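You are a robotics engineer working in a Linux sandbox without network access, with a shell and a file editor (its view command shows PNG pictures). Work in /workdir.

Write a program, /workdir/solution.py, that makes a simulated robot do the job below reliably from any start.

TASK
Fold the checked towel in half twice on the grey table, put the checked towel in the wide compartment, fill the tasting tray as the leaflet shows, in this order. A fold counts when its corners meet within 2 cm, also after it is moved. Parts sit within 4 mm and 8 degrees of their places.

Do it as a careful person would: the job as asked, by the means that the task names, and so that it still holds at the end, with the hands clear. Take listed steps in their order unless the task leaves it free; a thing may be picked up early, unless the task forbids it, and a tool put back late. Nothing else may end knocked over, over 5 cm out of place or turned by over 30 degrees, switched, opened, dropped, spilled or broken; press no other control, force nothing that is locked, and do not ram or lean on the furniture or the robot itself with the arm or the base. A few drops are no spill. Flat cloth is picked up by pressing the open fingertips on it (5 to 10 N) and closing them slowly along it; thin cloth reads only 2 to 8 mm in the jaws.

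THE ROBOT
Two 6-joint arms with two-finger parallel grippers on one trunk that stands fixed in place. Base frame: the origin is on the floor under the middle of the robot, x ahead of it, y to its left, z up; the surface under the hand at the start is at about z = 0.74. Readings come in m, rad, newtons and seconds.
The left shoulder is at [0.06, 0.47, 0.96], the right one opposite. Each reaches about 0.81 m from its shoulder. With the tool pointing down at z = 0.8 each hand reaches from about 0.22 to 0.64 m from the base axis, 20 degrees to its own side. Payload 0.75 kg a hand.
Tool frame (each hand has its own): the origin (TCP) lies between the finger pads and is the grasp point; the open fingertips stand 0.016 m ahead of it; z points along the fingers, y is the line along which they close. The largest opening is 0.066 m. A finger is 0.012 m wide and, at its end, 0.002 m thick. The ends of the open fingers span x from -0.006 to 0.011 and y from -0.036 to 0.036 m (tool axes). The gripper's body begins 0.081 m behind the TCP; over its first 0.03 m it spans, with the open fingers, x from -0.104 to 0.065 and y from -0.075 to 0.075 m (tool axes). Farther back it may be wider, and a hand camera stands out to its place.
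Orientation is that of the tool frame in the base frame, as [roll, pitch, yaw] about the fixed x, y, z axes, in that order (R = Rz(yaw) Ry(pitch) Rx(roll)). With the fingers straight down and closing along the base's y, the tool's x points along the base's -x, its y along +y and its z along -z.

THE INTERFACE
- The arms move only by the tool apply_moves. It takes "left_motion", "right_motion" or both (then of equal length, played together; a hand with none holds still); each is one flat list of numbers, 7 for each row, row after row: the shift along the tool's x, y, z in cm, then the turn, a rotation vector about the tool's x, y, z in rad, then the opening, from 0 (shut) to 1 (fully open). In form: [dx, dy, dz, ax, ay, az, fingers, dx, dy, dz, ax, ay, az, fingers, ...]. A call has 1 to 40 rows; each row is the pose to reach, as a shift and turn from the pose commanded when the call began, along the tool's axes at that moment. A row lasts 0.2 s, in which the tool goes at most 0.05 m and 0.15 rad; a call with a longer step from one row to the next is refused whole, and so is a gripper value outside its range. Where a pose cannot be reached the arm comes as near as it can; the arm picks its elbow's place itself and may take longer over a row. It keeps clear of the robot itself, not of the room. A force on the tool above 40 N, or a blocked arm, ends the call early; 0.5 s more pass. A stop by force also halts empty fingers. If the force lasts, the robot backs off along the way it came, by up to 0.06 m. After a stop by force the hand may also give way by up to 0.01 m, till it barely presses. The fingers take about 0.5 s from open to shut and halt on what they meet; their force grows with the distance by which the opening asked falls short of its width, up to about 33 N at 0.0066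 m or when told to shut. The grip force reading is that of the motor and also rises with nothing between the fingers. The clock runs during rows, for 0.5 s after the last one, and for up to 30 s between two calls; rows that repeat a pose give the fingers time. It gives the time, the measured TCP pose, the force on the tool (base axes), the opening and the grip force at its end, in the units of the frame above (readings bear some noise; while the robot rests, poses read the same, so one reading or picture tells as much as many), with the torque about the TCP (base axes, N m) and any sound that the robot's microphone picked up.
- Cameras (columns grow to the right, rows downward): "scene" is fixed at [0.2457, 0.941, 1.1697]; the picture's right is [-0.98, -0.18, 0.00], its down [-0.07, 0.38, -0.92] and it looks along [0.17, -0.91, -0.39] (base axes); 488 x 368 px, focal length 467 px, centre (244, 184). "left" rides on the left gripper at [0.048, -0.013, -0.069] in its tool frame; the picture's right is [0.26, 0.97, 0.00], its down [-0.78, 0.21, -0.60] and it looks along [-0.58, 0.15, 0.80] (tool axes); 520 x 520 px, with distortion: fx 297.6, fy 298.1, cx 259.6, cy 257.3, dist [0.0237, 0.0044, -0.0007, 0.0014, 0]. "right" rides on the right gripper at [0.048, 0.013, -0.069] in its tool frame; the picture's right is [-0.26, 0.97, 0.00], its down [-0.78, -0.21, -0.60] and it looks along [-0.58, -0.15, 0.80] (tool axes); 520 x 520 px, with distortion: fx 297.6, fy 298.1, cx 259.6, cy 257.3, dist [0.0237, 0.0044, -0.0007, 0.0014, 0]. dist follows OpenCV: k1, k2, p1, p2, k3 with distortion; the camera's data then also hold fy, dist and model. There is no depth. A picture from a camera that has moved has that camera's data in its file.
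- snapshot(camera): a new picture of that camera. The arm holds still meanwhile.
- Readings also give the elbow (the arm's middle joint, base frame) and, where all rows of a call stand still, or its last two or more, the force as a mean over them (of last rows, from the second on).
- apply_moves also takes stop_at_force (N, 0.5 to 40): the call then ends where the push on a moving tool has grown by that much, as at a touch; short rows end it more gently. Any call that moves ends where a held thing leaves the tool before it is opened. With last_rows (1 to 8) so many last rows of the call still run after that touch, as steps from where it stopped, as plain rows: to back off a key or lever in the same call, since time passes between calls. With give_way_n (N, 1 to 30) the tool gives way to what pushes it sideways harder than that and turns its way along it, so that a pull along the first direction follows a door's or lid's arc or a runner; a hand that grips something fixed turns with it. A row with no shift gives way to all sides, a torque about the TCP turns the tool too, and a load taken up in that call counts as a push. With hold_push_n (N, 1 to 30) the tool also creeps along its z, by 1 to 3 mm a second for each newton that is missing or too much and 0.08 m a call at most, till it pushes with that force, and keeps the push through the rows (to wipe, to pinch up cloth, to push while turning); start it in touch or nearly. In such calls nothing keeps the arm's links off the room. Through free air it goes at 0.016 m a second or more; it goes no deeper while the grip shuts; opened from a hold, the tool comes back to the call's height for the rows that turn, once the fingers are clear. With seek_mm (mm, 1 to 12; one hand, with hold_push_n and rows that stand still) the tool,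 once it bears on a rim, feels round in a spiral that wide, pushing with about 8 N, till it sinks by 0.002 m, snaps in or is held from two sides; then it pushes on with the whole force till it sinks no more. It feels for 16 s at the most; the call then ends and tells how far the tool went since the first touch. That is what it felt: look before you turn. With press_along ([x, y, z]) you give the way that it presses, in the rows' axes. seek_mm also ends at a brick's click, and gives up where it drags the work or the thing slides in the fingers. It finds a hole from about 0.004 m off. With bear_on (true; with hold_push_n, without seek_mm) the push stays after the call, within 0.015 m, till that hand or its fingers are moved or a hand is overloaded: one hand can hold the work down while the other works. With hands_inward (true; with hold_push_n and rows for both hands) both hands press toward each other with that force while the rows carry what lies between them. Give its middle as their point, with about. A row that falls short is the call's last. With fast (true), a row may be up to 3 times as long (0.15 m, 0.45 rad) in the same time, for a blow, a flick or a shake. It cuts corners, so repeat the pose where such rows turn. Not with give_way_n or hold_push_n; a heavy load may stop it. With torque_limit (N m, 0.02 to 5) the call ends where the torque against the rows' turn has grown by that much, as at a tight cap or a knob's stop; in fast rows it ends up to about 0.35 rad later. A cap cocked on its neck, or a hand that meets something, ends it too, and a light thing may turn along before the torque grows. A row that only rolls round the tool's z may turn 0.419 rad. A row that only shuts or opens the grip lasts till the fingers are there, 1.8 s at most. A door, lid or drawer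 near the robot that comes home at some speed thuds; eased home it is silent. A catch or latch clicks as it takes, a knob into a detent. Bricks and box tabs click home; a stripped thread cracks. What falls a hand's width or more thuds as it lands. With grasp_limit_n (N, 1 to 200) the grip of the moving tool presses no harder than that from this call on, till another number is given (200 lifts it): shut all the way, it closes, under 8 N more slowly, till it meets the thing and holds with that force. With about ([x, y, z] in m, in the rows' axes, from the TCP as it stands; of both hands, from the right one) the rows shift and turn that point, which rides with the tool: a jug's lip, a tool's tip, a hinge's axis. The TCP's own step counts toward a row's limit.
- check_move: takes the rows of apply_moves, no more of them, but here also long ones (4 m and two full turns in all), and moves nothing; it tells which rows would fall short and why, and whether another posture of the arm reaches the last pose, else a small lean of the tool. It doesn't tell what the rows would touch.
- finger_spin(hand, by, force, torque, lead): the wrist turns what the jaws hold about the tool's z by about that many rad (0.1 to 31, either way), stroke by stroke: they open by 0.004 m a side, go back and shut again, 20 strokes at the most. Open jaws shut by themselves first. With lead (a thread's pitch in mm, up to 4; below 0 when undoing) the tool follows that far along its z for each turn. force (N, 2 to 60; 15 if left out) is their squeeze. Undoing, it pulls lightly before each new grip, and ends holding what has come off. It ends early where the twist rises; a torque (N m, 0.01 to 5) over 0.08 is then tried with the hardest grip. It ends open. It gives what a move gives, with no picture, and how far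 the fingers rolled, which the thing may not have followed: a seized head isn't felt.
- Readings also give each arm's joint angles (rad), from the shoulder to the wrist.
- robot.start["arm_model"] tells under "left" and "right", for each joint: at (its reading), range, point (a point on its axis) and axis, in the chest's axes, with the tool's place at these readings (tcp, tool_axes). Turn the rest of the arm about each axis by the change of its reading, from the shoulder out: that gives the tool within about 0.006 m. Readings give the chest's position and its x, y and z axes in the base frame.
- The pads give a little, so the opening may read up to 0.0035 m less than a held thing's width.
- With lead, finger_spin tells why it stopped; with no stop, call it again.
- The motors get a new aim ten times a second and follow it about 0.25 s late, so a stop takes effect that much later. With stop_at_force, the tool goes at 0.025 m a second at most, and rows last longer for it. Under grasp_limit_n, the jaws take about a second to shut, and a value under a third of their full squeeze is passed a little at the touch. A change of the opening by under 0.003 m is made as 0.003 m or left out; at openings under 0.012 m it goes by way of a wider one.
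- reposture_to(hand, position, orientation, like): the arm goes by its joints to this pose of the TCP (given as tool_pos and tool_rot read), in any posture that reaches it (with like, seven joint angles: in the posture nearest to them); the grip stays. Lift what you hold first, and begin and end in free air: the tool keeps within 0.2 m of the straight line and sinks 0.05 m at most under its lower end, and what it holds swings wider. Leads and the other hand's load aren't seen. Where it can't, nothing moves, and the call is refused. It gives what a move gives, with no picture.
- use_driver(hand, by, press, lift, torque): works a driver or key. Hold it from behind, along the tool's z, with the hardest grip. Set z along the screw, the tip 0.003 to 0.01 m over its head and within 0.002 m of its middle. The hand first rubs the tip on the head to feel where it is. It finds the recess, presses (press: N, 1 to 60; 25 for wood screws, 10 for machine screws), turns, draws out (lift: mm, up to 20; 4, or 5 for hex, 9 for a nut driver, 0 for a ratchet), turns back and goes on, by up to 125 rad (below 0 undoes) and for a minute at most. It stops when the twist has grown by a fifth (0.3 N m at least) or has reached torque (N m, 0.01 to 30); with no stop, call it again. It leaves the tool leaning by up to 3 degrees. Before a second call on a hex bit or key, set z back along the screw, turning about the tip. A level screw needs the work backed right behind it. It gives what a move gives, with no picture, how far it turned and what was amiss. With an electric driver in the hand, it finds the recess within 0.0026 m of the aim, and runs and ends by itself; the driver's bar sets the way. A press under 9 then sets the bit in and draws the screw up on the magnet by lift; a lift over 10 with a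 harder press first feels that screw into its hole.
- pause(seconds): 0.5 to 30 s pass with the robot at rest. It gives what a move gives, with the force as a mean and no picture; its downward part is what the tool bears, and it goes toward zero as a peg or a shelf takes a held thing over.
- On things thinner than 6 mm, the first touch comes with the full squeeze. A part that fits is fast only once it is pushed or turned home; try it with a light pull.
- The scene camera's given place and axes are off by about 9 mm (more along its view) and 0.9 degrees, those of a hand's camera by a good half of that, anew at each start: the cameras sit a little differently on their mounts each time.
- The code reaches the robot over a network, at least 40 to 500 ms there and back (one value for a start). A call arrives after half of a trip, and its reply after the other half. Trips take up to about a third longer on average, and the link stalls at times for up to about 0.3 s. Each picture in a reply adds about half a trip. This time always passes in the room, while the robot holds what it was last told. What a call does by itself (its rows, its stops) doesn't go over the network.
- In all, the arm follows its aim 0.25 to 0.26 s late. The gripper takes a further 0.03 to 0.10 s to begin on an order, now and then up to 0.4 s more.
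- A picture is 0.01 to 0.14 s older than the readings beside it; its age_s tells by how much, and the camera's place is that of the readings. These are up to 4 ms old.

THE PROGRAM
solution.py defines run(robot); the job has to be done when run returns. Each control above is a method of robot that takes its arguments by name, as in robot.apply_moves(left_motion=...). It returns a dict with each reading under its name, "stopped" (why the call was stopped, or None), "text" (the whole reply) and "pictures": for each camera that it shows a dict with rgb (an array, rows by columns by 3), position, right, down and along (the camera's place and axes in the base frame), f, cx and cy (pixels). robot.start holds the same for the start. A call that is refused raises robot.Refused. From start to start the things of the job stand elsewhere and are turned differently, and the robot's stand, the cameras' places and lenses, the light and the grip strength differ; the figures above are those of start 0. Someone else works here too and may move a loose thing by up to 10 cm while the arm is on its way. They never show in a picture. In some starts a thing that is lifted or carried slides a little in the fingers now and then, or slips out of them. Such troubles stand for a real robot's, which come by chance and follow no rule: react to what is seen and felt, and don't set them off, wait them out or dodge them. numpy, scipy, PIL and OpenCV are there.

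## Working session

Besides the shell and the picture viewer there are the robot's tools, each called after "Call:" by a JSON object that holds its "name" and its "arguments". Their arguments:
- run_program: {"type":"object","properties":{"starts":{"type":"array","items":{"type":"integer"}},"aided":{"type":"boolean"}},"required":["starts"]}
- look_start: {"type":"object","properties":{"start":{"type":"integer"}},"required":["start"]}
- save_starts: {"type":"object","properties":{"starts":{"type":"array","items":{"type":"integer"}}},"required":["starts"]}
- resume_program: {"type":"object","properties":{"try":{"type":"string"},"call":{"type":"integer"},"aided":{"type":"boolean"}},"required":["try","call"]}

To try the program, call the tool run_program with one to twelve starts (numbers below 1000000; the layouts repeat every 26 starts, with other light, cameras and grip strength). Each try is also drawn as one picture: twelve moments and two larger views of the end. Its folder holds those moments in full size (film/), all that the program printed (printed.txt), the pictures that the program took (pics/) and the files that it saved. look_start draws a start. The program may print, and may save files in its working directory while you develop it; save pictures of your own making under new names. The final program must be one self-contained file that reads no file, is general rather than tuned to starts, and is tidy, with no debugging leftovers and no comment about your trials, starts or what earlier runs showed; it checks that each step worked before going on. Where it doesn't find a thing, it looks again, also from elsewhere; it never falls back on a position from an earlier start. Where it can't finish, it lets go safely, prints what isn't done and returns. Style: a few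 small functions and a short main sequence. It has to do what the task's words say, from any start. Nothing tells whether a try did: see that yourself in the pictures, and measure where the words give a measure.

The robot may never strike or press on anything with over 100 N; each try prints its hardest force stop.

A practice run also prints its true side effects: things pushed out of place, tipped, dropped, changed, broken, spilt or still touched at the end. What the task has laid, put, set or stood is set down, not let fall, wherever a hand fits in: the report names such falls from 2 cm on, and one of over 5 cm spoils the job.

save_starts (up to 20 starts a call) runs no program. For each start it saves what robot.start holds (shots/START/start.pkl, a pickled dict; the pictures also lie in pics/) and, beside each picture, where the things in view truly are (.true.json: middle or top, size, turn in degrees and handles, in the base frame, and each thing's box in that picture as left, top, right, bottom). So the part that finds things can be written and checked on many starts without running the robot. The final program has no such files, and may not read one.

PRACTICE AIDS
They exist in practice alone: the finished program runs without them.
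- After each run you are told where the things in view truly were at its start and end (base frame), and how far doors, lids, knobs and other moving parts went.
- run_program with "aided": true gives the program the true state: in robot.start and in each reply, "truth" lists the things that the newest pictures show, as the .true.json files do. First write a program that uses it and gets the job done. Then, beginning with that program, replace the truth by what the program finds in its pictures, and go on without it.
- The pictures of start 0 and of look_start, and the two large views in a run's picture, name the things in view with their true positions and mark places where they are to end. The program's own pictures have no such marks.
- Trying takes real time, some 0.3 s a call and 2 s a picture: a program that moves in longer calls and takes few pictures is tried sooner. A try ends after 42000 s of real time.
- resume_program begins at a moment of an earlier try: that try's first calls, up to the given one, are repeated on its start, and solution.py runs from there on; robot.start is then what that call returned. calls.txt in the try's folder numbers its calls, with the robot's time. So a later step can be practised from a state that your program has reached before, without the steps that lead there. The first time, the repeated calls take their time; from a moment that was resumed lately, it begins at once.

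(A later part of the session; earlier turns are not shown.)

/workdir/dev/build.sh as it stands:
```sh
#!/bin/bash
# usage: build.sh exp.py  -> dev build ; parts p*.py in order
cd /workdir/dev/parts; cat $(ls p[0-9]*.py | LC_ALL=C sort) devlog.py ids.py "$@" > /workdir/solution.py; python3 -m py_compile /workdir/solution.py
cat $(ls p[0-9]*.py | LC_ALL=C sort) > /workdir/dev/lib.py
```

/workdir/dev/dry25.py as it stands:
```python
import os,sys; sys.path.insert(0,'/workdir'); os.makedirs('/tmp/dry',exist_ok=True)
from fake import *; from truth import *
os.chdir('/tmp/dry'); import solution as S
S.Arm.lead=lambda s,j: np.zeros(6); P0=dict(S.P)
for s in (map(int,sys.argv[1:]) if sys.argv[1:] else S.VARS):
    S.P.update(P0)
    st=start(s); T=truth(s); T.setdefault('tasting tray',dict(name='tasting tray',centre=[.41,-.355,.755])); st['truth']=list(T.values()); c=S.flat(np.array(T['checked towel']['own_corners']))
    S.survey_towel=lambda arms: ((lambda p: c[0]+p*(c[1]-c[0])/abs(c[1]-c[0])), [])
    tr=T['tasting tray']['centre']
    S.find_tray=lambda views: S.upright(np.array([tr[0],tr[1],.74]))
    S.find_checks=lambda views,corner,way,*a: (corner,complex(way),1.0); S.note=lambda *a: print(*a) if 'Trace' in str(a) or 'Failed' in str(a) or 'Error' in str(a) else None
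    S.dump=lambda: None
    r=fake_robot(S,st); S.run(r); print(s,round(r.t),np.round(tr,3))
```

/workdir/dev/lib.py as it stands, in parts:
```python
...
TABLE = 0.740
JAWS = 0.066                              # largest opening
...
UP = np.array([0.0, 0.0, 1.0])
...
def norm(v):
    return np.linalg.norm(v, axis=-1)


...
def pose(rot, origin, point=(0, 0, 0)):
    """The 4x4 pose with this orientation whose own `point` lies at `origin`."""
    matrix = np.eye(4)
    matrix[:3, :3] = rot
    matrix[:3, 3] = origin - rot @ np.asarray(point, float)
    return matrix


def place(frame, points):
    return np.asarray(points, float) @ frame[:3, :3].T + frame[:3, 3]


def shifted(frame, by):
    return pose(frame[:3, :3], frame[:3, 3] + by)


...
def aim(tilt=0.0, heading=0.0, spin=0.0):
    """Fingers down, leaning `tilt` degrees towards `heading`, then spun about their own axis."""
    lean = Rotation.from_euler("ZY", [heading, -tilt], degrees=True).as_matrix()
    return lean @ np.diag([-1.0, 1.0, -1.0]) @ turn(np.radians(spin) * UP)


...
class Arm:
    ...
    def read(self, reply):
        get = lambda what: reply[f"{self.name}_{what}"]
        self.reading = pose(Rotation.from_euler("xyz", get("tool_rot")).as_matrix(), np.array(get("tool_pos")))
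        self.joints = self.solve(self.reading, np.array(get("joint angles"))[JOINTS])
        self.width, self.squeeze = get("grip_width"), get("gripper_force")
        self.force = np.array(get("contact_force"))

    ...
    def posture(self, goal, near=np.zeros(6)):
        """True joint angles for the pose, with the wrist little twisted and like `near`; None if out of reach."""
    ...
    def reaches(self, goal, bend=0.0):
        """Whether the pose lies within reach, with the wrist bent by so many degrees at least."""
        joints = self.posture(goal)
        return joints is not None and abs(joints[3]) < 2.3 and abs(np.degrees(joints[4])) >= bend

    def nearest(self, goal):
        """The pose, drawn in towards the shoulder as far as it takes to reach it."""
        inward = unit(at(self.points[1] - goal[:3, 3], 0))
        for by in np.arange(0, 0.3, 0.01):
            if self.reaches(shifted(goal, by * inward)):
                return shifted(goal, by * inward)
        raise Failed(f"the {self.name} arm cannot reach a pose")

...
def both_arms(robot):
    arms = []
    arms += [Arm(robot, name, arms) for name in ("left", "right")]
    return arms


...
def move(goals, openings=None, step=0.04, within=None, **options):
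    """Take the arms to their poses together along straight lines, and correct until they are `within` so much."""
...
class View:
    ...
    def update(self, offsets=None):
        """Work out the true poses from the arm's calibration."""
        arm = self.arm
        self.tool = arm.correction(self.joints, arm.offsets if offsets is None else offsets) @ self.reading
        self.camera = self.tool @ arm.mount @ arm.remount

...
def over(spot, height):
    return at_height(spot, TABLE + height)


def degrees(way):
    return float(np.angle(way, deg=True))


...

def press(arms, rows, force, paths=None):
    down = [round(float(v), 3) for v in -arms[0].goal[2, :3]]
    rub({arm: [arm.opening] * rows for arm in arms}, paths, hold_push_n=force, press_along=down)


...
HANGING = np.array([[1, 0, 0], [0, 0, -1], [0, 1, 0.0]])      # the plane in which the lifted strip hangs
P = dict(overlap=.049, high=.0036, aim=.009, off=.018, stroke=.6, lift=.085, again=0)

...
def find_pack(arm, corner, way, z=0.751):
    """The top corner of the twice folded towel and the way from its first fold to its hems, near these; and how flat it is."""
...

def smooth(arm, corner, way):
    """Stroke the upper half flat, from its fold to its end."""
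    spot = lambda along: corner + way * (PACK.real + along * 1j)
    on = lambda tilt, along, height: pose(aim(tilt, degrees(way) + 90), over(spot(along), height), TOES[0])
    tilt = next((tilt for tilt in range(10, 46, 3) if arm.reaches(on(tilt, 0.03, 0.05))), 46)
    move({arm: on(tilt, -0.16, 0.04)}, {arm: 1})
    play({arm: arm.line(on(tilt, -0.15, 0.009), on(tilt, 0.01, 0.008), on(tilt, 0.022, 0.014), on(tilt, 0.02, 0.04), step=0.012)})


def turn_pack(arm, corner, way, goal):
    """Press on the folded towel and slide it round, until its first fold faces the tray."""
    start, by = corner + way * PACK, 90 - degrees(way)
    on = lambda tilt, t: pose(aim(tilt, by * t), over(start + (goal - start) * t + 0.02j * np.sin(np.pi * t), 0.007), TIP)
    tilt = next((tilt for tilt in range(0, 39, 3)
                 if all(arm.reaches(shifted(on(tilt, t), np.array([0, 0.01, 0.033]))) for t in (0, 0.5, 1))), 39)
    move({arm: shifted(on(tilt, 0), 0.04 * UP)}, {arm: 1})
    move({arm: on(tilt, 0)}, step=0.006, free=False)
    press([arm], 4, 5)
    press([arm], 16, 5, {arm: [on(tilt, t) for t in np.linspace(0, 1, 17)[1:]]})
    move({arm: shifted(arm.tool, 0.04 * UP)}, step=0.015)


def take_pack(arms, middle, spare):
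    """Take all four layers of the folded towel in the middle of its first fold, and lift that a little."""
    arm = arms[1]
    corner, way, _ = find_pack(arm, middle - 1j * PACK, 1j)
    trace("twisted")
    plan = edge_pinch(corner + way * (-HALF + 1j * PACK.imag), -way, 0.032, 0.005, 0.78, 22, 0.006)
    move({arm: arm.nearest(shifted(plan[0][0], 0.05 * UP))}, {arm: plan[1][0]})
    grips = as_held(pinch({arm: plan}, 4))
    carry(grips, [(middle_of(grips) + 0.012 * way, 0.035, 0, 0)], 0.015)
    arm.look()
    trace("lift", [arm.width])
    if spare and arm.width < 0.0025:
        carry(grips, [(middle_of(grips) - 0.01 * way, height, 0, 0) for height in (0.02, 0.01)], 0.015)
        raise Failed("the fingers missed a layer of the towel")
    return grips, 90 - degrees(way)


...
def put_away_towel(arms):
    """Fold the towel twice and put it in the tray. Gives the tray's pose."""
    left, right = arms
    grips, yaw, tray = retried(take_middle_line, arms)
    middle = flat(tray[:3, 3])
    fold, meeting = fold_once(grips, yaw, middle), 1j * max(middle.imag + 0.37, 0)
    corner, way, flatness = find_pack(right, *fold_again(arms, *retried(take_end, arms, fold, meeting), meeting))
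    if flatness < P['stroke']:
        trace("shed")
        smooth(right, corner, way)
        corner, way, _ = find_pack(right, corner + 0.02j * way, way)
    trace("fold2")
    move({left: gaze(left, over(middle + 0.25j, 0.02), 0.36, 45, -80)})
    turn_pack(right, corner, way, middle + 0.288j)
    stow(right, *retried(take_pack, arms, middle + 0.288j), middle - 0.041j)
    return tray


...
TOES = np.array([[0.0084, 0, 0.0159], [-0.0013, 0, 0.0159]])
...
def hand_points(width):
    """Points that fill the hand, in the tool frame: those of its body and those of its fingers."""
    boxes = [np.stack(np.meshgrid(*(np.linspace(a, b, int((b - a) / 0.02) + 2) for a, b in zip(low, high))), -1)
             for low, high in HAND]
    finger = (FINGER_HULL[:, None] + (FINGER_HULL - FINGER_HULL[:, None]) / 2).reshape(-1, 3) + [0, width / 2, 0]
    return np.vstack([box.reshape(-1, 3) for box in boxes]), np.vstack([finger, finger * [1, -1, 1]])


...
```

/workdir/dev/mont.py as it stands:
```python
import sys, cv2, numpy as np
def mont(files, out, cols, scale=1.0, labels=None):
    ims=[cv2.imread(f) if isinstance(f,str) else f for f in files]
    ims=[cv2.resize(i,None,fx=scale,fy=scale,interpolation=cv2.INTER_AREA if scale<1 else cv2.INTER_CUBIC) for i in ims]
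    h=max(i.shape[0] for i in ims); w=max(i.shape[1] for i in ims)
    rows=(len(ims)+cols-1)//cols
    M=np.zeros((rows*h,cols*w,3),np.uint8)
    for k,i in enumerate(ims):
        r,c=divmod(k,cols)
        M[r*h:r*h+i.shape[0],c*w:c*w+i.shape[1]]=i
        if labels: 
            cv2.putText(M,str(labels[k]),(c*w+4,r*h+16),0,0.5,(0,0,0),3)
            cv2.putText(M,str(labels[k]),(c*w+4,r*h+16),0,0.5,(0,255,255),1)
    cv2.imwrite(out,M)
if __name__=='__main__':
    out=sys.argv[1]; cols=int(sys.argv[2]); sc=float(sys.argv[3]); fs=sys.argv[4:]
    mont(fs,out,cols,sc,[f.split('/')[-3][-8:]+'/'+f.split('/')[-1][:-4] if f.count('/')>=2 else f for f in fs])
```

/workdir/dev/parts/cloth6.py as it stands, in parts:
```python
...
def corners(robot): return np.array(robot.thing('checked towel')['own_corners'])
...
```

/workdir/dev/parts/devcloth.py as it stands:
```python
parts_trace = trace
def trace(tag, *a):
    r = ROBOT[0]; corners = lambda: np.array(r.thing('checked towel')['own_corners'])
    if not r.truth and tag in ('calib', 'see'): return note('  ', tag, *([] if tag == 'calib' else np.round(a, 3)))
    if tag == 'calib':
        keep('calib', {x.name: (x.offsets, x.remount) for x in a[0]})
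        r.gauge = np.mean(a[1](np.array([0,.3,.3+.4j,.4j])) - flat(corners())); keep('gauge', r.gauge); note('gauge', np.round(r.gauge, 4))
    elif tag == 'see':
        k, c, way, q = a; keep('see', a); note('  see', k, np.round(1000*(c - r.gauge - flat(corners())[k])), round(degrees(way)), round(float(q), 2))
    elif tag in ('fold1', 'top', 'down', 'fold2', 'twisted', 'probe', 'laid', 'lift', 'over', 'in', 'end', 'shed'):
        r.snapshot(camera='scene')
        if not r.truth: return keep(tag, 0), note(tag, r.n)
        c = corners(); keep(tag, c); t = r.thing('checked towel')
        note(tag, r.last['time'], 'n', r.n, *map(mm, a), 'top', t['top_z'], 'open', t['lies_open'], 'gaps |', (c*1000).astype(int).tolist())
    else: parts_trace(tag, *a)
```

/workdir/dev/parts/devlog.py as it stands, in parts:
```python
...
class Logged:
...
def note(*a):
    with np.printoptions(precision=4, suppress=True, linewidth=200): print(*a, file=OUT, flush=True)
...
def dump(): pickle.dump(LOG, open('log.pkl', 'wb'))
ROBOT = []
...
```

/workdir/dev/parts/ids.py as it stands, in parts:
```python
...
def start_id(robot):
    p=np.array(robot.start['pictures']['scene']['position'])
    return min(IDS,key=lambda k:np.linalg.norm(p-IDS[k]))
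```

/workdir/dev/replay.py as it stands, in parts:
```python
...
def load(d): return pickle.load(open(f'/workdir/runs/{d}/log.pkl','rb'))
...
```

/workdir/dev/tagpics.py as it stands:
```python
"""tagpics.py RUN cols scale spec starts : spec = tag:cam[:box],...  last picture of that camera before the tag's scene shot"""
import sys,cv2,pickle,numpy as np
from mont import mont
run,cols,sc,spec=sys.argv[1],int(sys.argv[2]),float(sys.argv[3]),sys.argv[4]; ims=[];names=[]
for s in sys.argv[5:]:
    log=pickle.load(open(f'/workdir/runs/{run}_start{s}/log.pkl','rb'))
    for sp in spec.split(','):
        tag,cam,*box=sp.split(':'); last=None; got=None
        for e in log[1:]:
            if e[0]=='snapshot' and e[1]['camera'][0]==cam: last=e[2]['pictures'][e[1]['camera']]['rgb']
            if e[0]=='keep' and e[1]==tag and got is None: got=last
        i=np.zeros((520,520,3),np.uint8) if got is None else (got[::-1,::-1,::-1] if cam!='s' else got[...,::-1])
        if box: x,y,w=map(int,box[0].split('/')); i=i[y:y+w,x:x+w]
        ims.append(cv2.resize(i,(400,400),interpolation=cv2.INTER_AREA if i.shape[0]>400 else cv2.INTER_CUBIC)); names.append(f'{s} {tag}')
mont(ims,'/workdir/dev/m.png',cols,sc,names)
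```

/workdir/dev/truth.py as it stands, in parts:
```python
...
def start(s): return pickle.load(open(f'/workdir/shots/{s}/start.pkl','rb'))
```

```bash
cd /workdir/dev; python3 rep2.py 026 7 8 11 12 14 15 16 18 21 22 25 0
```

```text
7 {}; w[0.0021,0.0024]; fold1 R 8,9 L 0,5; w[0.0033]; top c2 408,14; see 2 (1+0j) -4 1.43; hang[83.7,31.5] -3.0000000000000004 1.2; see 0 (-5+28j) -3 0.51; 
   shed [37] c0 -7,-32 c1 -1,4 c3 -1,-6 @411,34 dz7; 
   fold2 [20] c0 -4,-15 c1 0,4 c3 -1,-5 @412,35 dz6; w[0.0099]; 
   lift [10] c0 7,-2 c1 -3,0 c3 6,0 @313,25 dz5; 
   end [14] c0 -2,-5 c1 -4,-2 c3 6,6 @323,-324 dz4;
8 {'overlap': 0.046}; w[0.0019,0.0019]; fold1 R 13,7 L 2,7; w[0.0041]; top c2 416,16; see 2 (5+2j) 0 1.37; hang[84.5,31.0] -2.0 1.7; see 0 (-1-5j) 0 0.73; 
   fold2 [14] c0 0,-4 c1 12,-4 c3 -2,-6 @416,19 dz7; w[0.0041]; 
   lift [14] c0 5,5 c1 3,13 c3 6,-1 @303,3 dz5; 
   end [11] c0 1,3 c1 0,4 c3 9,6 @307,-338 dz5;
11 {'again': 1}; w[0.0019,0.0022]; fold1 R 8,8 L -2,7; w[0.0042]; AGAIN 38 the fingers missed a layer of the towel; w[0.009]; top c2 430,0; see 2 (2+0j) -5 1.44; hang[85.4,46.9] 2.0 1.0; see 0 (-2-6j) 2 0.62; 
   fold2 [18] c0 -9,1 c1 8,-2 c3 0,-5 @430,0 dz6; see 0 (8-0j) 84 0.69; w[0.0026]; 
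   lift [16] c0 1,-7 c1 3,9 c3 6,1 @302,31 dz5; AGAIN 86 the fingers missed a layer of the towel; see 0 (7-3j) 87 0.68; w[0.0064]; 
   lift [16] c0 1,-6 c1 1,10 c3 5,1 @299,26 dz5; 
   end [17] c0 -1,-8 c1 0,9 c3 3,5 @318,-327 dz6;
12 {'stroke': 9}; w[0.0023,0.0021]; fold1 R 11,8 L -1,6; w[0.0032]; top c2 415,14; see 2 (1+1j) -5 1.41; hang[84.0,26.4] -5.0 0.4; see 0 (1+84j) 1 0.61; 
   shed [91] c0 -33,-85 c1 1,-8 c3 -1,-7 @423,24 dz9; see 0 (1+36j) 0 0.54; 
   fold2 [68] c0 -35,-58 c1 2,-6 c3 0,-6 @424,82 dz5; see 0 (-85+6j) 87 0.46; w[0.0028]; 
   lift [68] c0 59,-33 c1 7,3 c3 6,1 @294,47 dz4; see 0 (-82-3j) 93 0.52; 
   end [69] c0 62,-29 c1 6,3 c3 6,5 @337,-324 dz7;
14 {'overlap': 0.046,'stroke': 9}; w[0.0018,0.0022]; fold1 R 9,7 L 4,7; w[0.005]; top c2 475,15; see 2 (2+0j) -1 1.44; hang[85.3,32.5] -1.0 1.6; 
   shed [14] c0 1,-5 c1 8,-3 c3 -5,-7 @477,34 dz5; 
   fold2 [13] c0 2,-3 c1 8,-3 c3 -5,-6 @479,60 dz5; w[0.0072]; 
   lift [12] c0 4,1 c1 3,6 c3 7,-5 @352,32 dz6; 
   end [19] c0 -2,-8 c1 -3,-7 c3 9,6 @360,-339 dz6;
15 {}; w[0.0036,0.0026]; fold1 R 10,8 L 4,4; w[0.0066]; top c2 423,14; see 2 (1+5j) -1 1.39; hang[87.3,32.5] -1.0 1.6; 
   fold2 [11] c0 -3,-1 c1 6,1 c3 -3,-5 @423,18 dz5; w[0.0092]; 
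   lift [10] c0 2,-2 c1 -1,6 c3 5,-2 @294,31 dz5; 
   end [10] c0 1,-1 c1 0,2 c3 7,5 @308,-332 dz5;
16 {'again': 1}; w[0.0021,0.0036]; fold1 R 12,14 L 2,5; w[0.0063]; AGAIN 40 the fingers missed a layer of the towel; w[0.0033]; top c2 406,14; see 2 (-0+3j) 0 1.46; hang[86.0,26.4] -5.0 1.2; 
   fold2 [12] c0 0,-4 c1 9,-8 c3 -2,-6 @406,15 dz4; w[0.0087]; 
   lift [12] c0 5,5 c1 8,9 c3 5,-1 @305,24 dz3; 
   end [11] c0 3,1 c1 6,2 c3 9,7 @314,-338 dz3;
18 {'overlap': 0.046}; w[0.0022,0.0025]; fold1 R 7,6 L 5,5; w[0.005]; top c2 421,13; see 2 (4+5j) 0 1.37; hang[87.3,30.5] -1.0 1.6; 
   fold2 [16] c0 2,0 c1 8,3 c3 -5,-5 @421,13 dz5; w[0.0104]; 
   lift [15] c0 1,3 c1 -3,8 c3 6,-4 @302,18 dz5; 
   end [13] c0 -1,1 c1 -5,5 c3 7,7 @311,-336 dz5;
21 {}; w[0.0075,0.0024]; fold1 R 9,5 L 5,7; w[0.005]; top c2 463,13; see 2 (2+4j) -1 1.37; hang[82.5,29.0] -2.0 1.0; see 0 (-6+23j) -2 0.53; 
   shed [34] c0 -8,-31 c1 3,1 c3 -6,-5 @464,48 dz5; see 0 (-17-0j) -7 0.57; 
   fold2 [33] c0 -11,-30 c1 3,0 c3 -7,-4 @478,115 dz6; see 0 (-33-11j) 85 0.55; w[0.0095]; 
   lift [27] c0 26,-1 c1 -1,3 c3 5,-6 @321,48 dz6; 
   end [22] c0 21,2 c1 -1,1 c3 4,7 @361,-333 dz6;
22 {'stroke': 9}; w[0.002,0.0021]; fold1 R 11,7 L 7,7; w[0.005]; top c2 426,10; see 2 3j -1 1.39; hang[83.3,32.5] -1.0 1.6; 
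   shed [12] c0 -4,-8 c1 5,-4 c3 -7,-6 @426,10 dz5; 
   fold2 [12] c0 -2,-6 c1 5,-5 c3 -7,-7 @430,96 dz4; w[0.0033]; 
   lift [9] c0 7,-3 c1 4,5 c3 7,-3 @299,1 dz5; 
   end [21] c0 1,-13 c1 1,0 c3 8,6 @313,-330 dz5;
25 {}; w[0.002,0.0023]; fold1 R 6,6 L -2,8; w[0.0046]; top c2 528,12; see 2 (2+2j) -1 1.37; hang[87.3,32.5] -1.0 0.9; 
   fold2 [14] c0 4,-7 c1 9,-11 c3 2,-7 @530,36 dz6; see 0 (-8-8j) 72 0.64; w[0.0032]; 
   lift [12] c0 8,3 c1 11,5 c3 8,-1 @436,38 dz5; see 0 (5-6j) 77 0.58; 
   end [15] c0 5,-1 c1 9,1 c3 -2,10 @436,-323 dz5;
0 {}; w[0.0023,0.0023]; fold1 R 12,7 L 6,7; w[0.0041]; top c2 407,9; see 2 (3+1j) 0 1.41; hang[84.5,31.0] -2.0 1.7; 
   fold2 [17] c0 -2,-7 c1 11,-3 c3 -5,-7 @407,10 dz5; w[0.0062]; 
   lift [16] c0 8,-2 c1 3,10 c3 7,-5 @293,27 dz5; see 0 (-1-3j) 91 0.69; 
   end [24] c0 -3,-16 c1 -2,1 c3 8,5 @309,-340 dz5;
```

```bash
cd /workdir/dev; python3 tagpics.py 026 5 0.75 top:l:230/110/260,down:l:260/260/260,shed:r:0/100/420,fold2:r:0/100/420,end:r:0/100/420 7 12 21 22; grep -n -i -B1 -A1 "force" /workdir/runs/026_start22/calls.txt | cut -c1-250 | head; grep -h "^down" /workdir/runs/026_start{7,12,21,22,8,14,15,0}/out.txt | sed 's/.*gaps//'
```

```text
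 | [[399, -50, 746], [404, -65, 757], [408, 15, 743], [408, 10, 741]]
 | [[377, -88, 749], [411, -66, 750], [415, 15, 743], [415, 8, 741]]
 | [[454, -41, 746], [464, -54, 765], [463, 14, 743], [457, 9, 741]]
 | [[418, -66, 752], [428, -63, 757], [426, 11, 742], [419, 4, 741]]
 | [[404, -66, 748], [420, -65, 763], [416, 16, 742], [414, 9, 741]]
 | [[460, -73, 754], [472, -70, 764], [475, 15, 742], [470, 9, 741]]
 | [[408, -65, 749], [419, -64, 759], [423, 14, 742], [420, 9, 741]]
 | [[400, -71, 748], [412, -68, 747], [407, 9, 742], [401, 2, 741]]
```

View /workdir/dev/m.png

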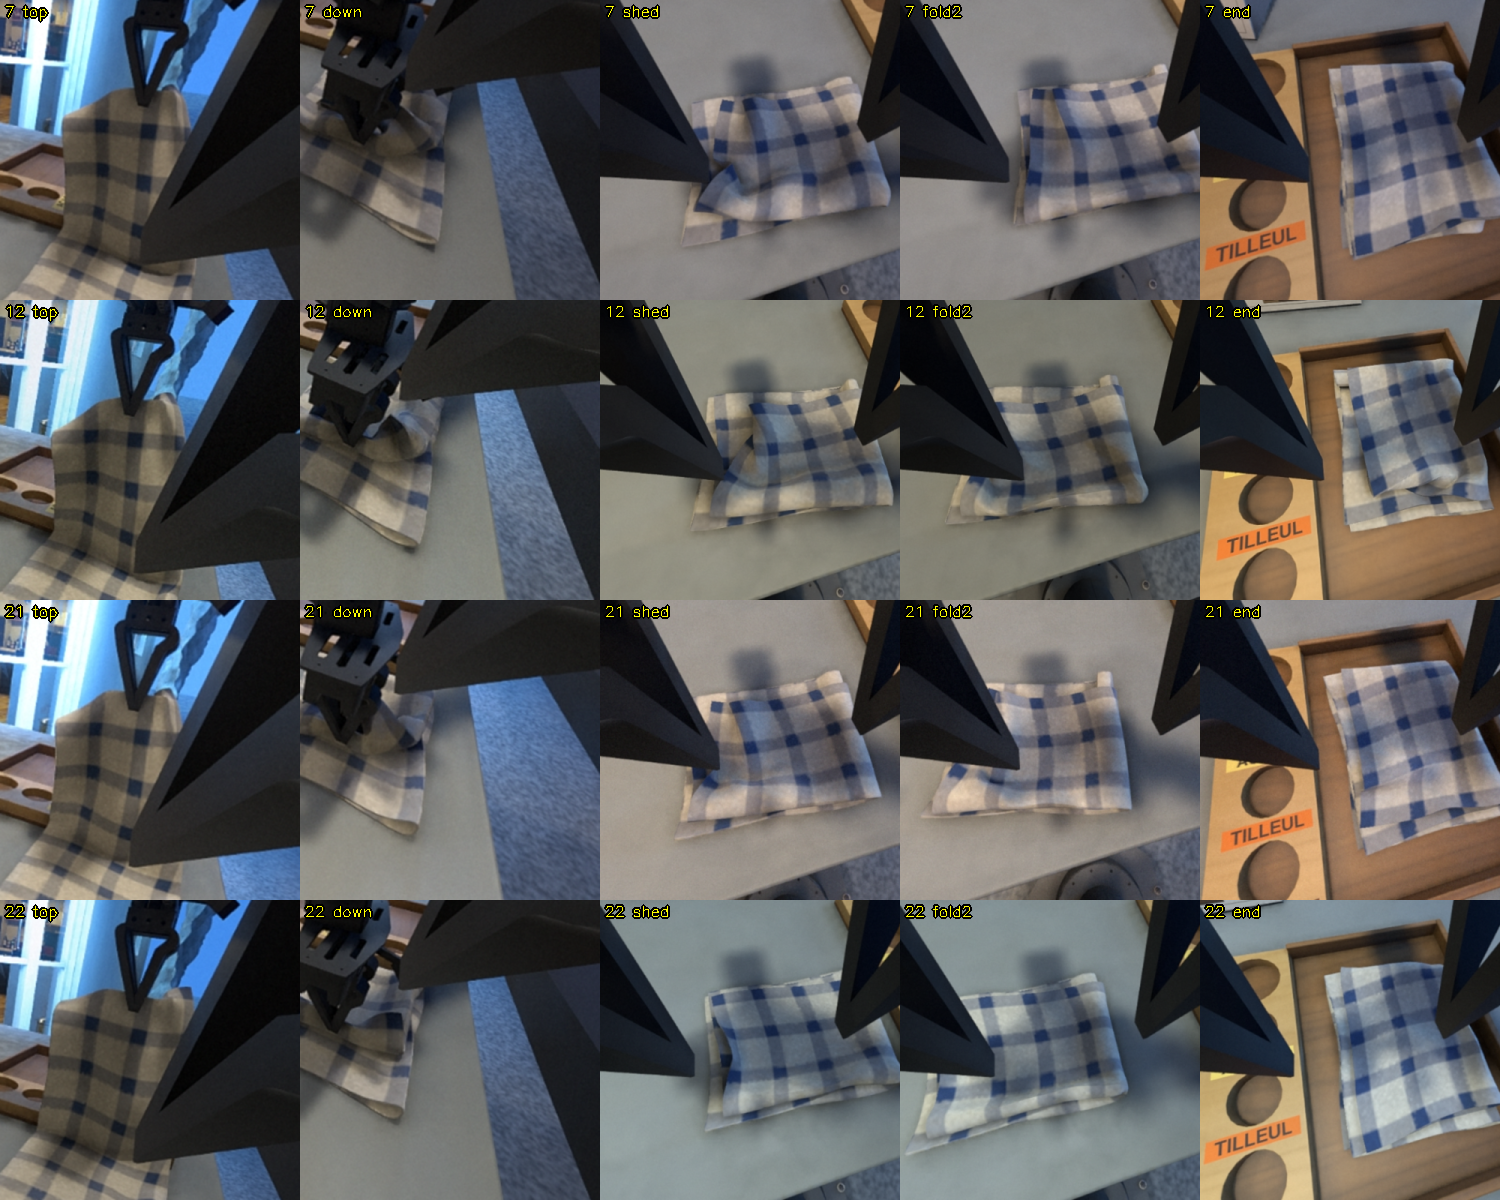

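```bash
cd /workdir/dev; python3 - <<'E'
import pickle,re,ast,numpy as np
for run,S in (('026',(0,22,14,7,8,11,15,16,18,21,25)),('025',(0,4,5,6,9,10,17,20))):
  for s in S:
    o=f'{run}/{s}: '
    for l in open(f'/workdir/runs/{run}_start{s}/out.txt'):
        t=l.split()[0]
        if t in('twisted','lift','over','in','end') and '|' in l:
            c=np.array(ast.literal_eval(l.split('|')[1].strip())); o+=f'{t} {c[0][1]-c[2][1]},{c[1][1]-c[2][1]},{c[3][1]-c[2][1]} z{c[2][2]}; '
        if t=='pinch': w=l[l.rindex('['):].strip()
    print(o,w)
log=pickle.load(open('/workdir/runs/026_start22/log.pkl','rb'))
for e in log[1:]:
    if e[0]=='keep': last=e[1]
    if e[0]=='apply_moves' and e[2]['stopped']: print(last,e[3],e[2]['stopped'],e[2]['right_tool_pos'],e[2]['right_contact_force'],list(e[1]))
E
grep -A12 "^fold2" /workdir/runs/026_start22/out.txt | cut -c1-200
```

```text
026/0: twisted -4,10,-6 z742; lift -2,10,-5 z742; over -13,1,3 z764; in -15,2,6 z750; end -16,1,5 z750;  [0.0062]
026/22: twisted -2,6,-6 z742; lift -3,5,-3 z742; over -14,1,4 z764; in -14,0,7 z750; end -13,0,6 z750;  [0.0033]
026/14: twisted 1,7,-5 z742; lift 1,6,-5 z742; over -7,-5,4 z764; in -9,-7,6 z750; end -8,-7,6 z750;  [0.0072]
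026/7: twisted -4,-1,-1 z742; lift -2,0,0 z742; over -2,-1,3 z763; in -6,-2,6 z751; end -5,-2,6 z751;  [0.0099]
026/8: twisted -1,12,-2 z742; lift 5,13,-1 z742; over 4,5,6 z761; in 3,3,6 z750; end 3,4,6 z750;  [0.0041]
026/11: twisted -9,7,0 z742; lift -7,9,1 z742; twisted -8,8,0 z742; lift -6,10,1 z742; over -8,9,3 z768; in -8,9,6 z750; end -8,9,5 z750;  [0.0064]
026/15: twisted -3,6,-3 z742; lift -2,6,-2 z742; over 0,3,2 z763; in 0,3,5 z750; end -1,2,5 z750;  [0.0092]
026/16: twisted 0,9,-2 z742; lift 5,9,-1 z743; over 3,5,4 z763; in 2,3,8 z750; end 1,2,7 z750;  [0.0087]
026/18: twisted 1,8,-5 z742; lift 3,8,-4 z742; over 1,5,3 z763; in 0,4,7 z750; end 1,5,7 z750;  [0.0104]
026/21: twisted -5,2,-7 z742; lift -1,3,-6 z742; over 5,1,3 z764; in 1,0,7 z751; end 2,1,7 z751;  [0.0095]
026/25: twisted 0,4,-2 z742; lift 3,5,-1 z742; over 1,4,6 z764; in -1,2,11 z751; end -1,1,10 z751;  [0.0032]
025/0: twisted -8,-2,-1 z742; lift -4,-2,0 z742; over -6,-5,3 z763; in -10,-7,5 z751; end -10,-7,4 z751;  [0.0032]
025/4: twisted -2,5,-4 z742; lift -1,6,-3 z742; over -7,2,3 z764; in -5,3,4 z750; end -5,3,4 z750;  [0.009]
025/5: twisted -4,7,-6 z742; lift -8,7,-6 z742; over -14,5,2 z752; in -12,8,2 z749; end -13,7,2 z749;  [0.0065]
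025/6: twisted -8,4,0 z742; lift -3,3,0 z742; over -6,-1,6 z765; in -5,-2,7 z751; end -5,-1,7 z751;  [0.0059]
025/9: twisted -12,8,-6 z742; lift -9,9,-4 z742; over -1,5,4 z767; in 0,5,7 z750; end 0,5,7 z751;  [0.0037]
025/10: twisted -14,3,-7 z742; lift -11,4,-4 z742; over -11,2,0 z765; in -10,2,7 z750; end -11,2,6 z750;  [0.0092]
025/17: twisted -5,3,-4 z742; lift -6,2,-1 z742; over -14,-5,4 z762; in -13,-5,7 z751; end -14,-5,6 z751;  [0.0048]
025/20: twisted -6,4,-3 z742; lift -5,4,-3 z742; over -4,3,4 z764; in -5,2,7 z751; end -5,2,7 z751;  [0.0083]
twisted 77 stopped in row 7 (right hand): the force on the tool passed its limit at 40 N (the readings are from after the stop); the commanded pose is now the measured one [0.4078, -0.1231, 0.7584] [1.8, 2.3, 0.5] ['right_motion']
fold2 118.9 n 60 top 0.767 open 0.27 gaps | [[428, 90, 745], [435, 91, 743], [430, 96, 742], [423, 89, 741]]
  see 0 (5-2j) 91 1.04
twisted 138.6 n 71 top 0.767 open 0.27 gaps | [[300, 17, 745], [298, 25, 743], [294, 19, 742], [301, 13, 741]]
   pressed 76 [-1.9, -0.7, 1.0]
   pinch 78 [2.3, -28.6, 4.1] [0.0033]
lift 158.9 n 81 [3.2] top 0.803 open 0.25 gaps | [[306, -2, 746], [303, 6, 743], [299, 1, 742], [306, -2, 741]]
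over 164.9 n 83 top 0.839 open 0.22 gaps | [[315, -295, 770], [312, -280, 766], [311, -281, 764], [317, -277, 763]]
in 168.2 n 85 top 0.787 open 0.25 gaps | [[314, -344, 754], [314, -330, 752], [313, -330, 750], [321, -323, 749]]
  see 0 (11-1j) 88 1.13
end 175.8 n 92 top 0.781 open 0.26 gaps | [[314, -343, 754], [314, -330, 752], [313, -330, 750], [321, -324, 749]]
```

```bash
cd /workdir/dev; grep -n -A12 "^def bear" parts/cloth*.py | tail -14
python3 - <<'E'
p='parts/p5c_fold.py'; s=open(p).read()
old=s[s.index('def smooth('):s.index('def turn_pack')]
new='''def smooth(arms, corner, way):
    """Hold the folded towel down near its second fold, and stroke its upper half taut towards the corners."""
    left, right = arms
    on = lambda slope, along, height: pose(aim(slope[0], degrees(way) + slope[1]),
                                           over(corner + way * (P['line'] + along * 1j), height), TOES[1])
    slopes = [(tilt, heading) for heading in (-90, -80, -70, -60) for tilt in (30, 35, 40)]
    pin, brush = (25, 90), next((slope for slope in slopes if left.reaches(on(slope, -0.085, 0.04))), slopes[-1])
    move({right: on(pin, -0.16, 0.04), left: left.nearest(on(brush, 0, 0.1))}, dict.fromkeys(arms, 1))
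    move({right: on(pin, -0.16, 0.005), left: on(brush, -0.08, 0.04)}, step=0.02, free=False)
    press([right], 5, 10, bear_on=True)
    move({left: on(brush, -0.08, 0.005)}, step=0.008, free=False)
    press([left], 3, P['push'])
    trace("brush", left.tip - over(corner, 0), left.force)
    press([left], 12, P['push'], {left: [on(brush, along, 0.005) for along in np.linspace(-0.07, 0.02, 12)]})
    trace("brush", left.tip - over(corner, 0), left.force)
    move({arm: shifted(arm.tool, 0.04 * UP) for arm in arms}, step=0.015)
    move({left: shifted(left.goal, np.array([0, 0.1, 0.12]))})


'''
s=s.replace(old,new)
s=s.replace('''        smooth(right, corner, way)
        corner, way, _ = find_pack(right, corner + 0.02j * way, way)''','''        smooth(arms, corner, way)
        corner, way, _ = find_pack(right, corner, way)''')
s=s.replace("0.032, 0.005, 0.78, 22, 0.006)","*P['spine'])")
s=s.replace("aim=.009, off=.018, stroke=.6, lift=.085, again=0)","aim=.010, off=.020, stroke=9, lift=.085, again=0, line=-.06, push=3, spine=None)")
open(p,'w').write(s)
p='parts/p5b_cloth.py'; s=open(p).read()
s=s.replace('''def press(arms, rows, force, paths=None):''','''def press(arms, rows, force, paths=None, **options):''').replace("press_along=down)","press_along=down, **options)")
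open(p,'w').write(s)
E
cat > parts/exp27.py <<'E'
A, B, C = (.045, .003, .95, 15, .003), (.036, .003, .85, 15, 0), (.052, .0035, 1, 15, .003)
VARS = {7: dict(spine=A), 12: dict(spine=B), 21: dict(spine=C), 0: dict(spine=A, push=1.5), 22: dict(spine=B, push=1.5), 14: dict(spine=C, push=1.5),
        25: dict(spine=A, overlap=.044), 6: dict(spine=B, overlap=.044, push=1.5), 5: dict(spine=C, overlap=.044), 2: dict(spine=A, high=.0045, push=1.5), 23: dict(spine=B, high=.0045), 24: dict(spine=C, high=.0045, push=1.5)}
def run(robot):
    sid = start_id(robot); robot = Logged(robot); ROBOT[:] = [robot]
    P.update(VARS.get(sid, {})); note(sid, VARS.get(sid))
    try:
        put_away_towel(both_arms(robot))
    except Exception as e:
        import traceback; note(traceback.format_exc()[-500:])
    finally:
        dump()
E
./build.sh devcloth.py exp27.py; python3 dry25.py; python3 - <<'E'
import sys; sys.path.insert(0,'/workdir/dev')
from lib import *; from truth import *
class R: pass
r=R(); r.start=start(0); L,Rr=both_arms(r)
for x,y in((.41,.015),(.47,.015),(.53,.015),(.47,-.01),(.53,-.01)):
    on=lambda s,a,h: pose(aim(*s),over(x+y*1j-.06+a*1j,h),TOES[1])
    sl=[(t,h) for h in(-90,-80,-70,-60) for t in(30,35,40)]
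    b=next((s for s in sl if L.reaches(on(s,-.085,.04))),None)
    print(x,y,b,b and np.degrees(L.posture(on(b,-.08,.005))).round(),np.degrees(Rr.posture(on((25,90),-.16,.005))).round())
    if b:
        pl=place(on(b,-.08,.005),np.vstack(hand_points(JAWS))); pr=place(on((25,90),-.16,.005),np.vstack(hand_points(JAWS)))
        print('  gap',norm(pl[:,None]-pr[None]).min().round(3),'low',place(on(b,-.08,.005),hand_points(JAWS)[0])[:,2].min()-TABLE)
E
```

```text
parts/cloth6.py:24:def bear(goals, openings, force, rows=6):
parts/cloth6.py-25-    down = [round(float(v), 3) for v in -list(goals.values())[0][2, :3]]
parts/cloth6.py-26-    move({a: shifted(g, .022*UP) for a, g in goals.items()}, openings, within=.002)
parts/cloth6.py-27-    move(goals, step=.005, free=False)
parts/cloth6.py-28-    rub({a: [openings[a]]*rows for a in goals}, hold_push_n=force, press_along=down)
parts/cloth6.py-29-def pinch(robot, plans, force=7, shut=0):
parts/cloth6.py-30-    first = {a: braced(a, p[0][0]) for a, p in plans.items()}
parts/cloth6.py-31-    bear(first, {a: p[1][0] for a, p in plans.items()}, force)
parts/cloth6.py-32-    mm = lambda v: np.round(v*1000).astype(int).tolist()
parts/cloth6.py-33-    txt = [(mm(a.tip - place(first[a], TIP)), round(a.force[2]), round(float(np.degrees(angle_of(p[0][0][:3,:3].T@a.tool[:3,:3])[0])), 1)) for a, p in plans.items()]
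parts/cloth6.py-34-    r = rub({a: np.maximum(np.r_[p[1][1:], 0, 0], shut) for a, p in plans.items()}, {a: [braced(a, g) for g in p[0][1:]] for a, p in plans.items()})
parts/cloth6.py-35-    if r['stopped']:
parts/cloth6.py-36-        note(' stop', r['stopped'][:50], [a.width for a in plans])
7 125 [ 0.41  -0.355  0.755]
12 124 [ 0.41  -0.355  0.755]
21 124 [ 0.46  -0.355  0.755]
0 125 [ 0.41  -0.355  0.755]
22 124 [ 0.41  -0.355  0.755]
14 124 [ 0.46  -0.355  0.755]
25 125 [ 0.51  -0.355  0.755]
6 124 [ 0.51  -0.355  0.755]
5 124 [ 0.46  -0.405  0.755]
2 125 [ 0.41  -0.355  0.755]
23 124 [ 0.41  -0.355  0.755]
24 124 [ 0.41  -0.355  0.755]
0.41 0.015 (30, -90) [ 56.  51.  74.  31.  33. -57.] [ 39.  31. 115.  49.  26. -94.]
  gap 0.009 low 0.04017940435859213
0.47 0.015 (30, -90) [ 51.  58.  60.  28.  42. -57.] [ 34.  36. 103.  40.  33. -89.]
  gap 0.009 low 0.04017940435859213AttributeError: 'NoneType' object has no attribute 'degrees'

The above exception was the direct cause of the following exception:

Traceback (most recent call last):
  File "<stdin>", line 9, in <module>
TypeError: loop of ufunc does not support argument 0 of type NoneType which has no callable degrees method
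```

```bash
cd /workdir/dev; python3 - <<'E'
p='parts/p5c_fold.py'; s=open(p).read()
s=s.replace('''    slopes = [(tilt, heading) for heading in (-90, -80, -70, -60) for tilt in (30, 35, 40)]
    pin, brush = (25, 90), next((slope for slope in slopes if left.reaches(on(slope, -0.085, 0.04))), slopes[-1])''',
'''    pin, brush = (35, 90), next(((40, heading) for heading in range(-90, -50, 10)
                                 if all(left.reaches(on((40, heading), -0.085, height)) for height in (0, 0.04))), (40, -50))''')
open(p,'w').write(s)
E
./build.sh devcloth.py exp27.py; python3 - <<'E'
import sys; sys.path.insert(0,'/workdir/dev')
from lib import *; from truth import *
class R: pass
r=R(); r.start=start(0); L,Rr=both_arms(r)
for x,y in((.41,.015),(.47,.015),(.53,.015),(.47,-.01),(.53,-.01),(.54,-.02),(.41,.06)):
    on=lambda s,a,h: pose(aim(*s),over(x+y*1j-.06+a*1j,h),TOES[1])
    sl=[(40,h) for h in(-90,-80,-70,-60,-50)]
    b=next((s for s in sl if all(L.reaches(on(s,-.085,h)) for h in(0,.04))),None)
    print(x,y,b,b and np.degrees(L.posture(on(b,-.08,.005))).round(),np.degrees(Rr.posture(on((35,90),-.16,.005))).round())
    if b:
        pl=place(on(b,-.08,.005),np.vstack(hand_points(JAWS))); pr=place(on((35,90),-.16,.005),np.vstack(hand_points(JAWS)))
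        print('  gap',norm(pl[:,None]-pr[None]).min().round(3),'low',place(on(b,-.08,.005),hand_points(JAWS)[0])[:,2].min()-TABLE,place(on((35,90),-.16,.005),hand_points(JAWS)[0])[:,2].min()-TABLE)
E
python3 dry25.py | tr '\n' ' '
```

```text
0.41 0.015 (40, -90) [ 54.  50.  82.  59.  26. -86.] [  35.   32.  120.   77.   29. -125.]
  gap 0.04 low 0.022824088039869794 0.03160297856432703
0.47 0.015 (40, -90) [ 48.  56.  69.  50.  34. -79.] [  30.   37.  107.   63.   34. -114.]
  gap 0.04 low 0.022824088039869794 0.03160297856432703
0.53 0.015 (40, -90) [ 44.  65.  50.  42.  44. -72.] [  26.   43.   93.   53.   40. -105.]
  gap 0.04 low 0.022824088039869794 0.03160297856432703
0.47 -0.01 (40, -90) [ 50.  59.  61.  45.  35. -72.] [  27.   36.  110.   64.   35. -118.]
  gap 0.04 low 0.022824088039869794 0.03160297856432703
0.53 -0.01 (40, -80) [ 48.  65.  48.  35.  36. -56.] [  23.   42.   96.   54.   41. -109.]
  gap 0.036 low 0.022824088039869794 0.03160297856432703
0.54 -0.02 (40, -70) [ 50.  66.  46.  25.  32. -38.] [  21.   43.   94.   53.   42. -109.]
  gap 0.033 low 0.022824088039869794 0.03160297856432703
0.41 0.06 (40, -90) [  50.   45.   93.   70.   26. -100.] [  40.   34.  113.   74.   27. -116.]
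  gap 0.04 low 0.022824088039869794 0.03160297856432703
7 125 [ 0.41  -0.355  0.755] 12 124 [ 0.41  -0.355  0.755] 21 124 [ 0.46  -0.355  0.755] 0 125 [ 0.41  -0.355  0.755] 22 124 [ 0.41  -0.355  0.755] 14 125 [ 0.46  -0.355  0.755] 25 125 [ 0.51  -0.355  0.755] 6 124 [ 0.51  -0.355  0.755] 5 124 [ 0.46  -0.405  0.755] 2 125 [ 0.41  -0.355  0.755] 23 124 [ 0.41  -0.355  0.755] 24 125 [ 0.41  -0.355  0.755] 
```

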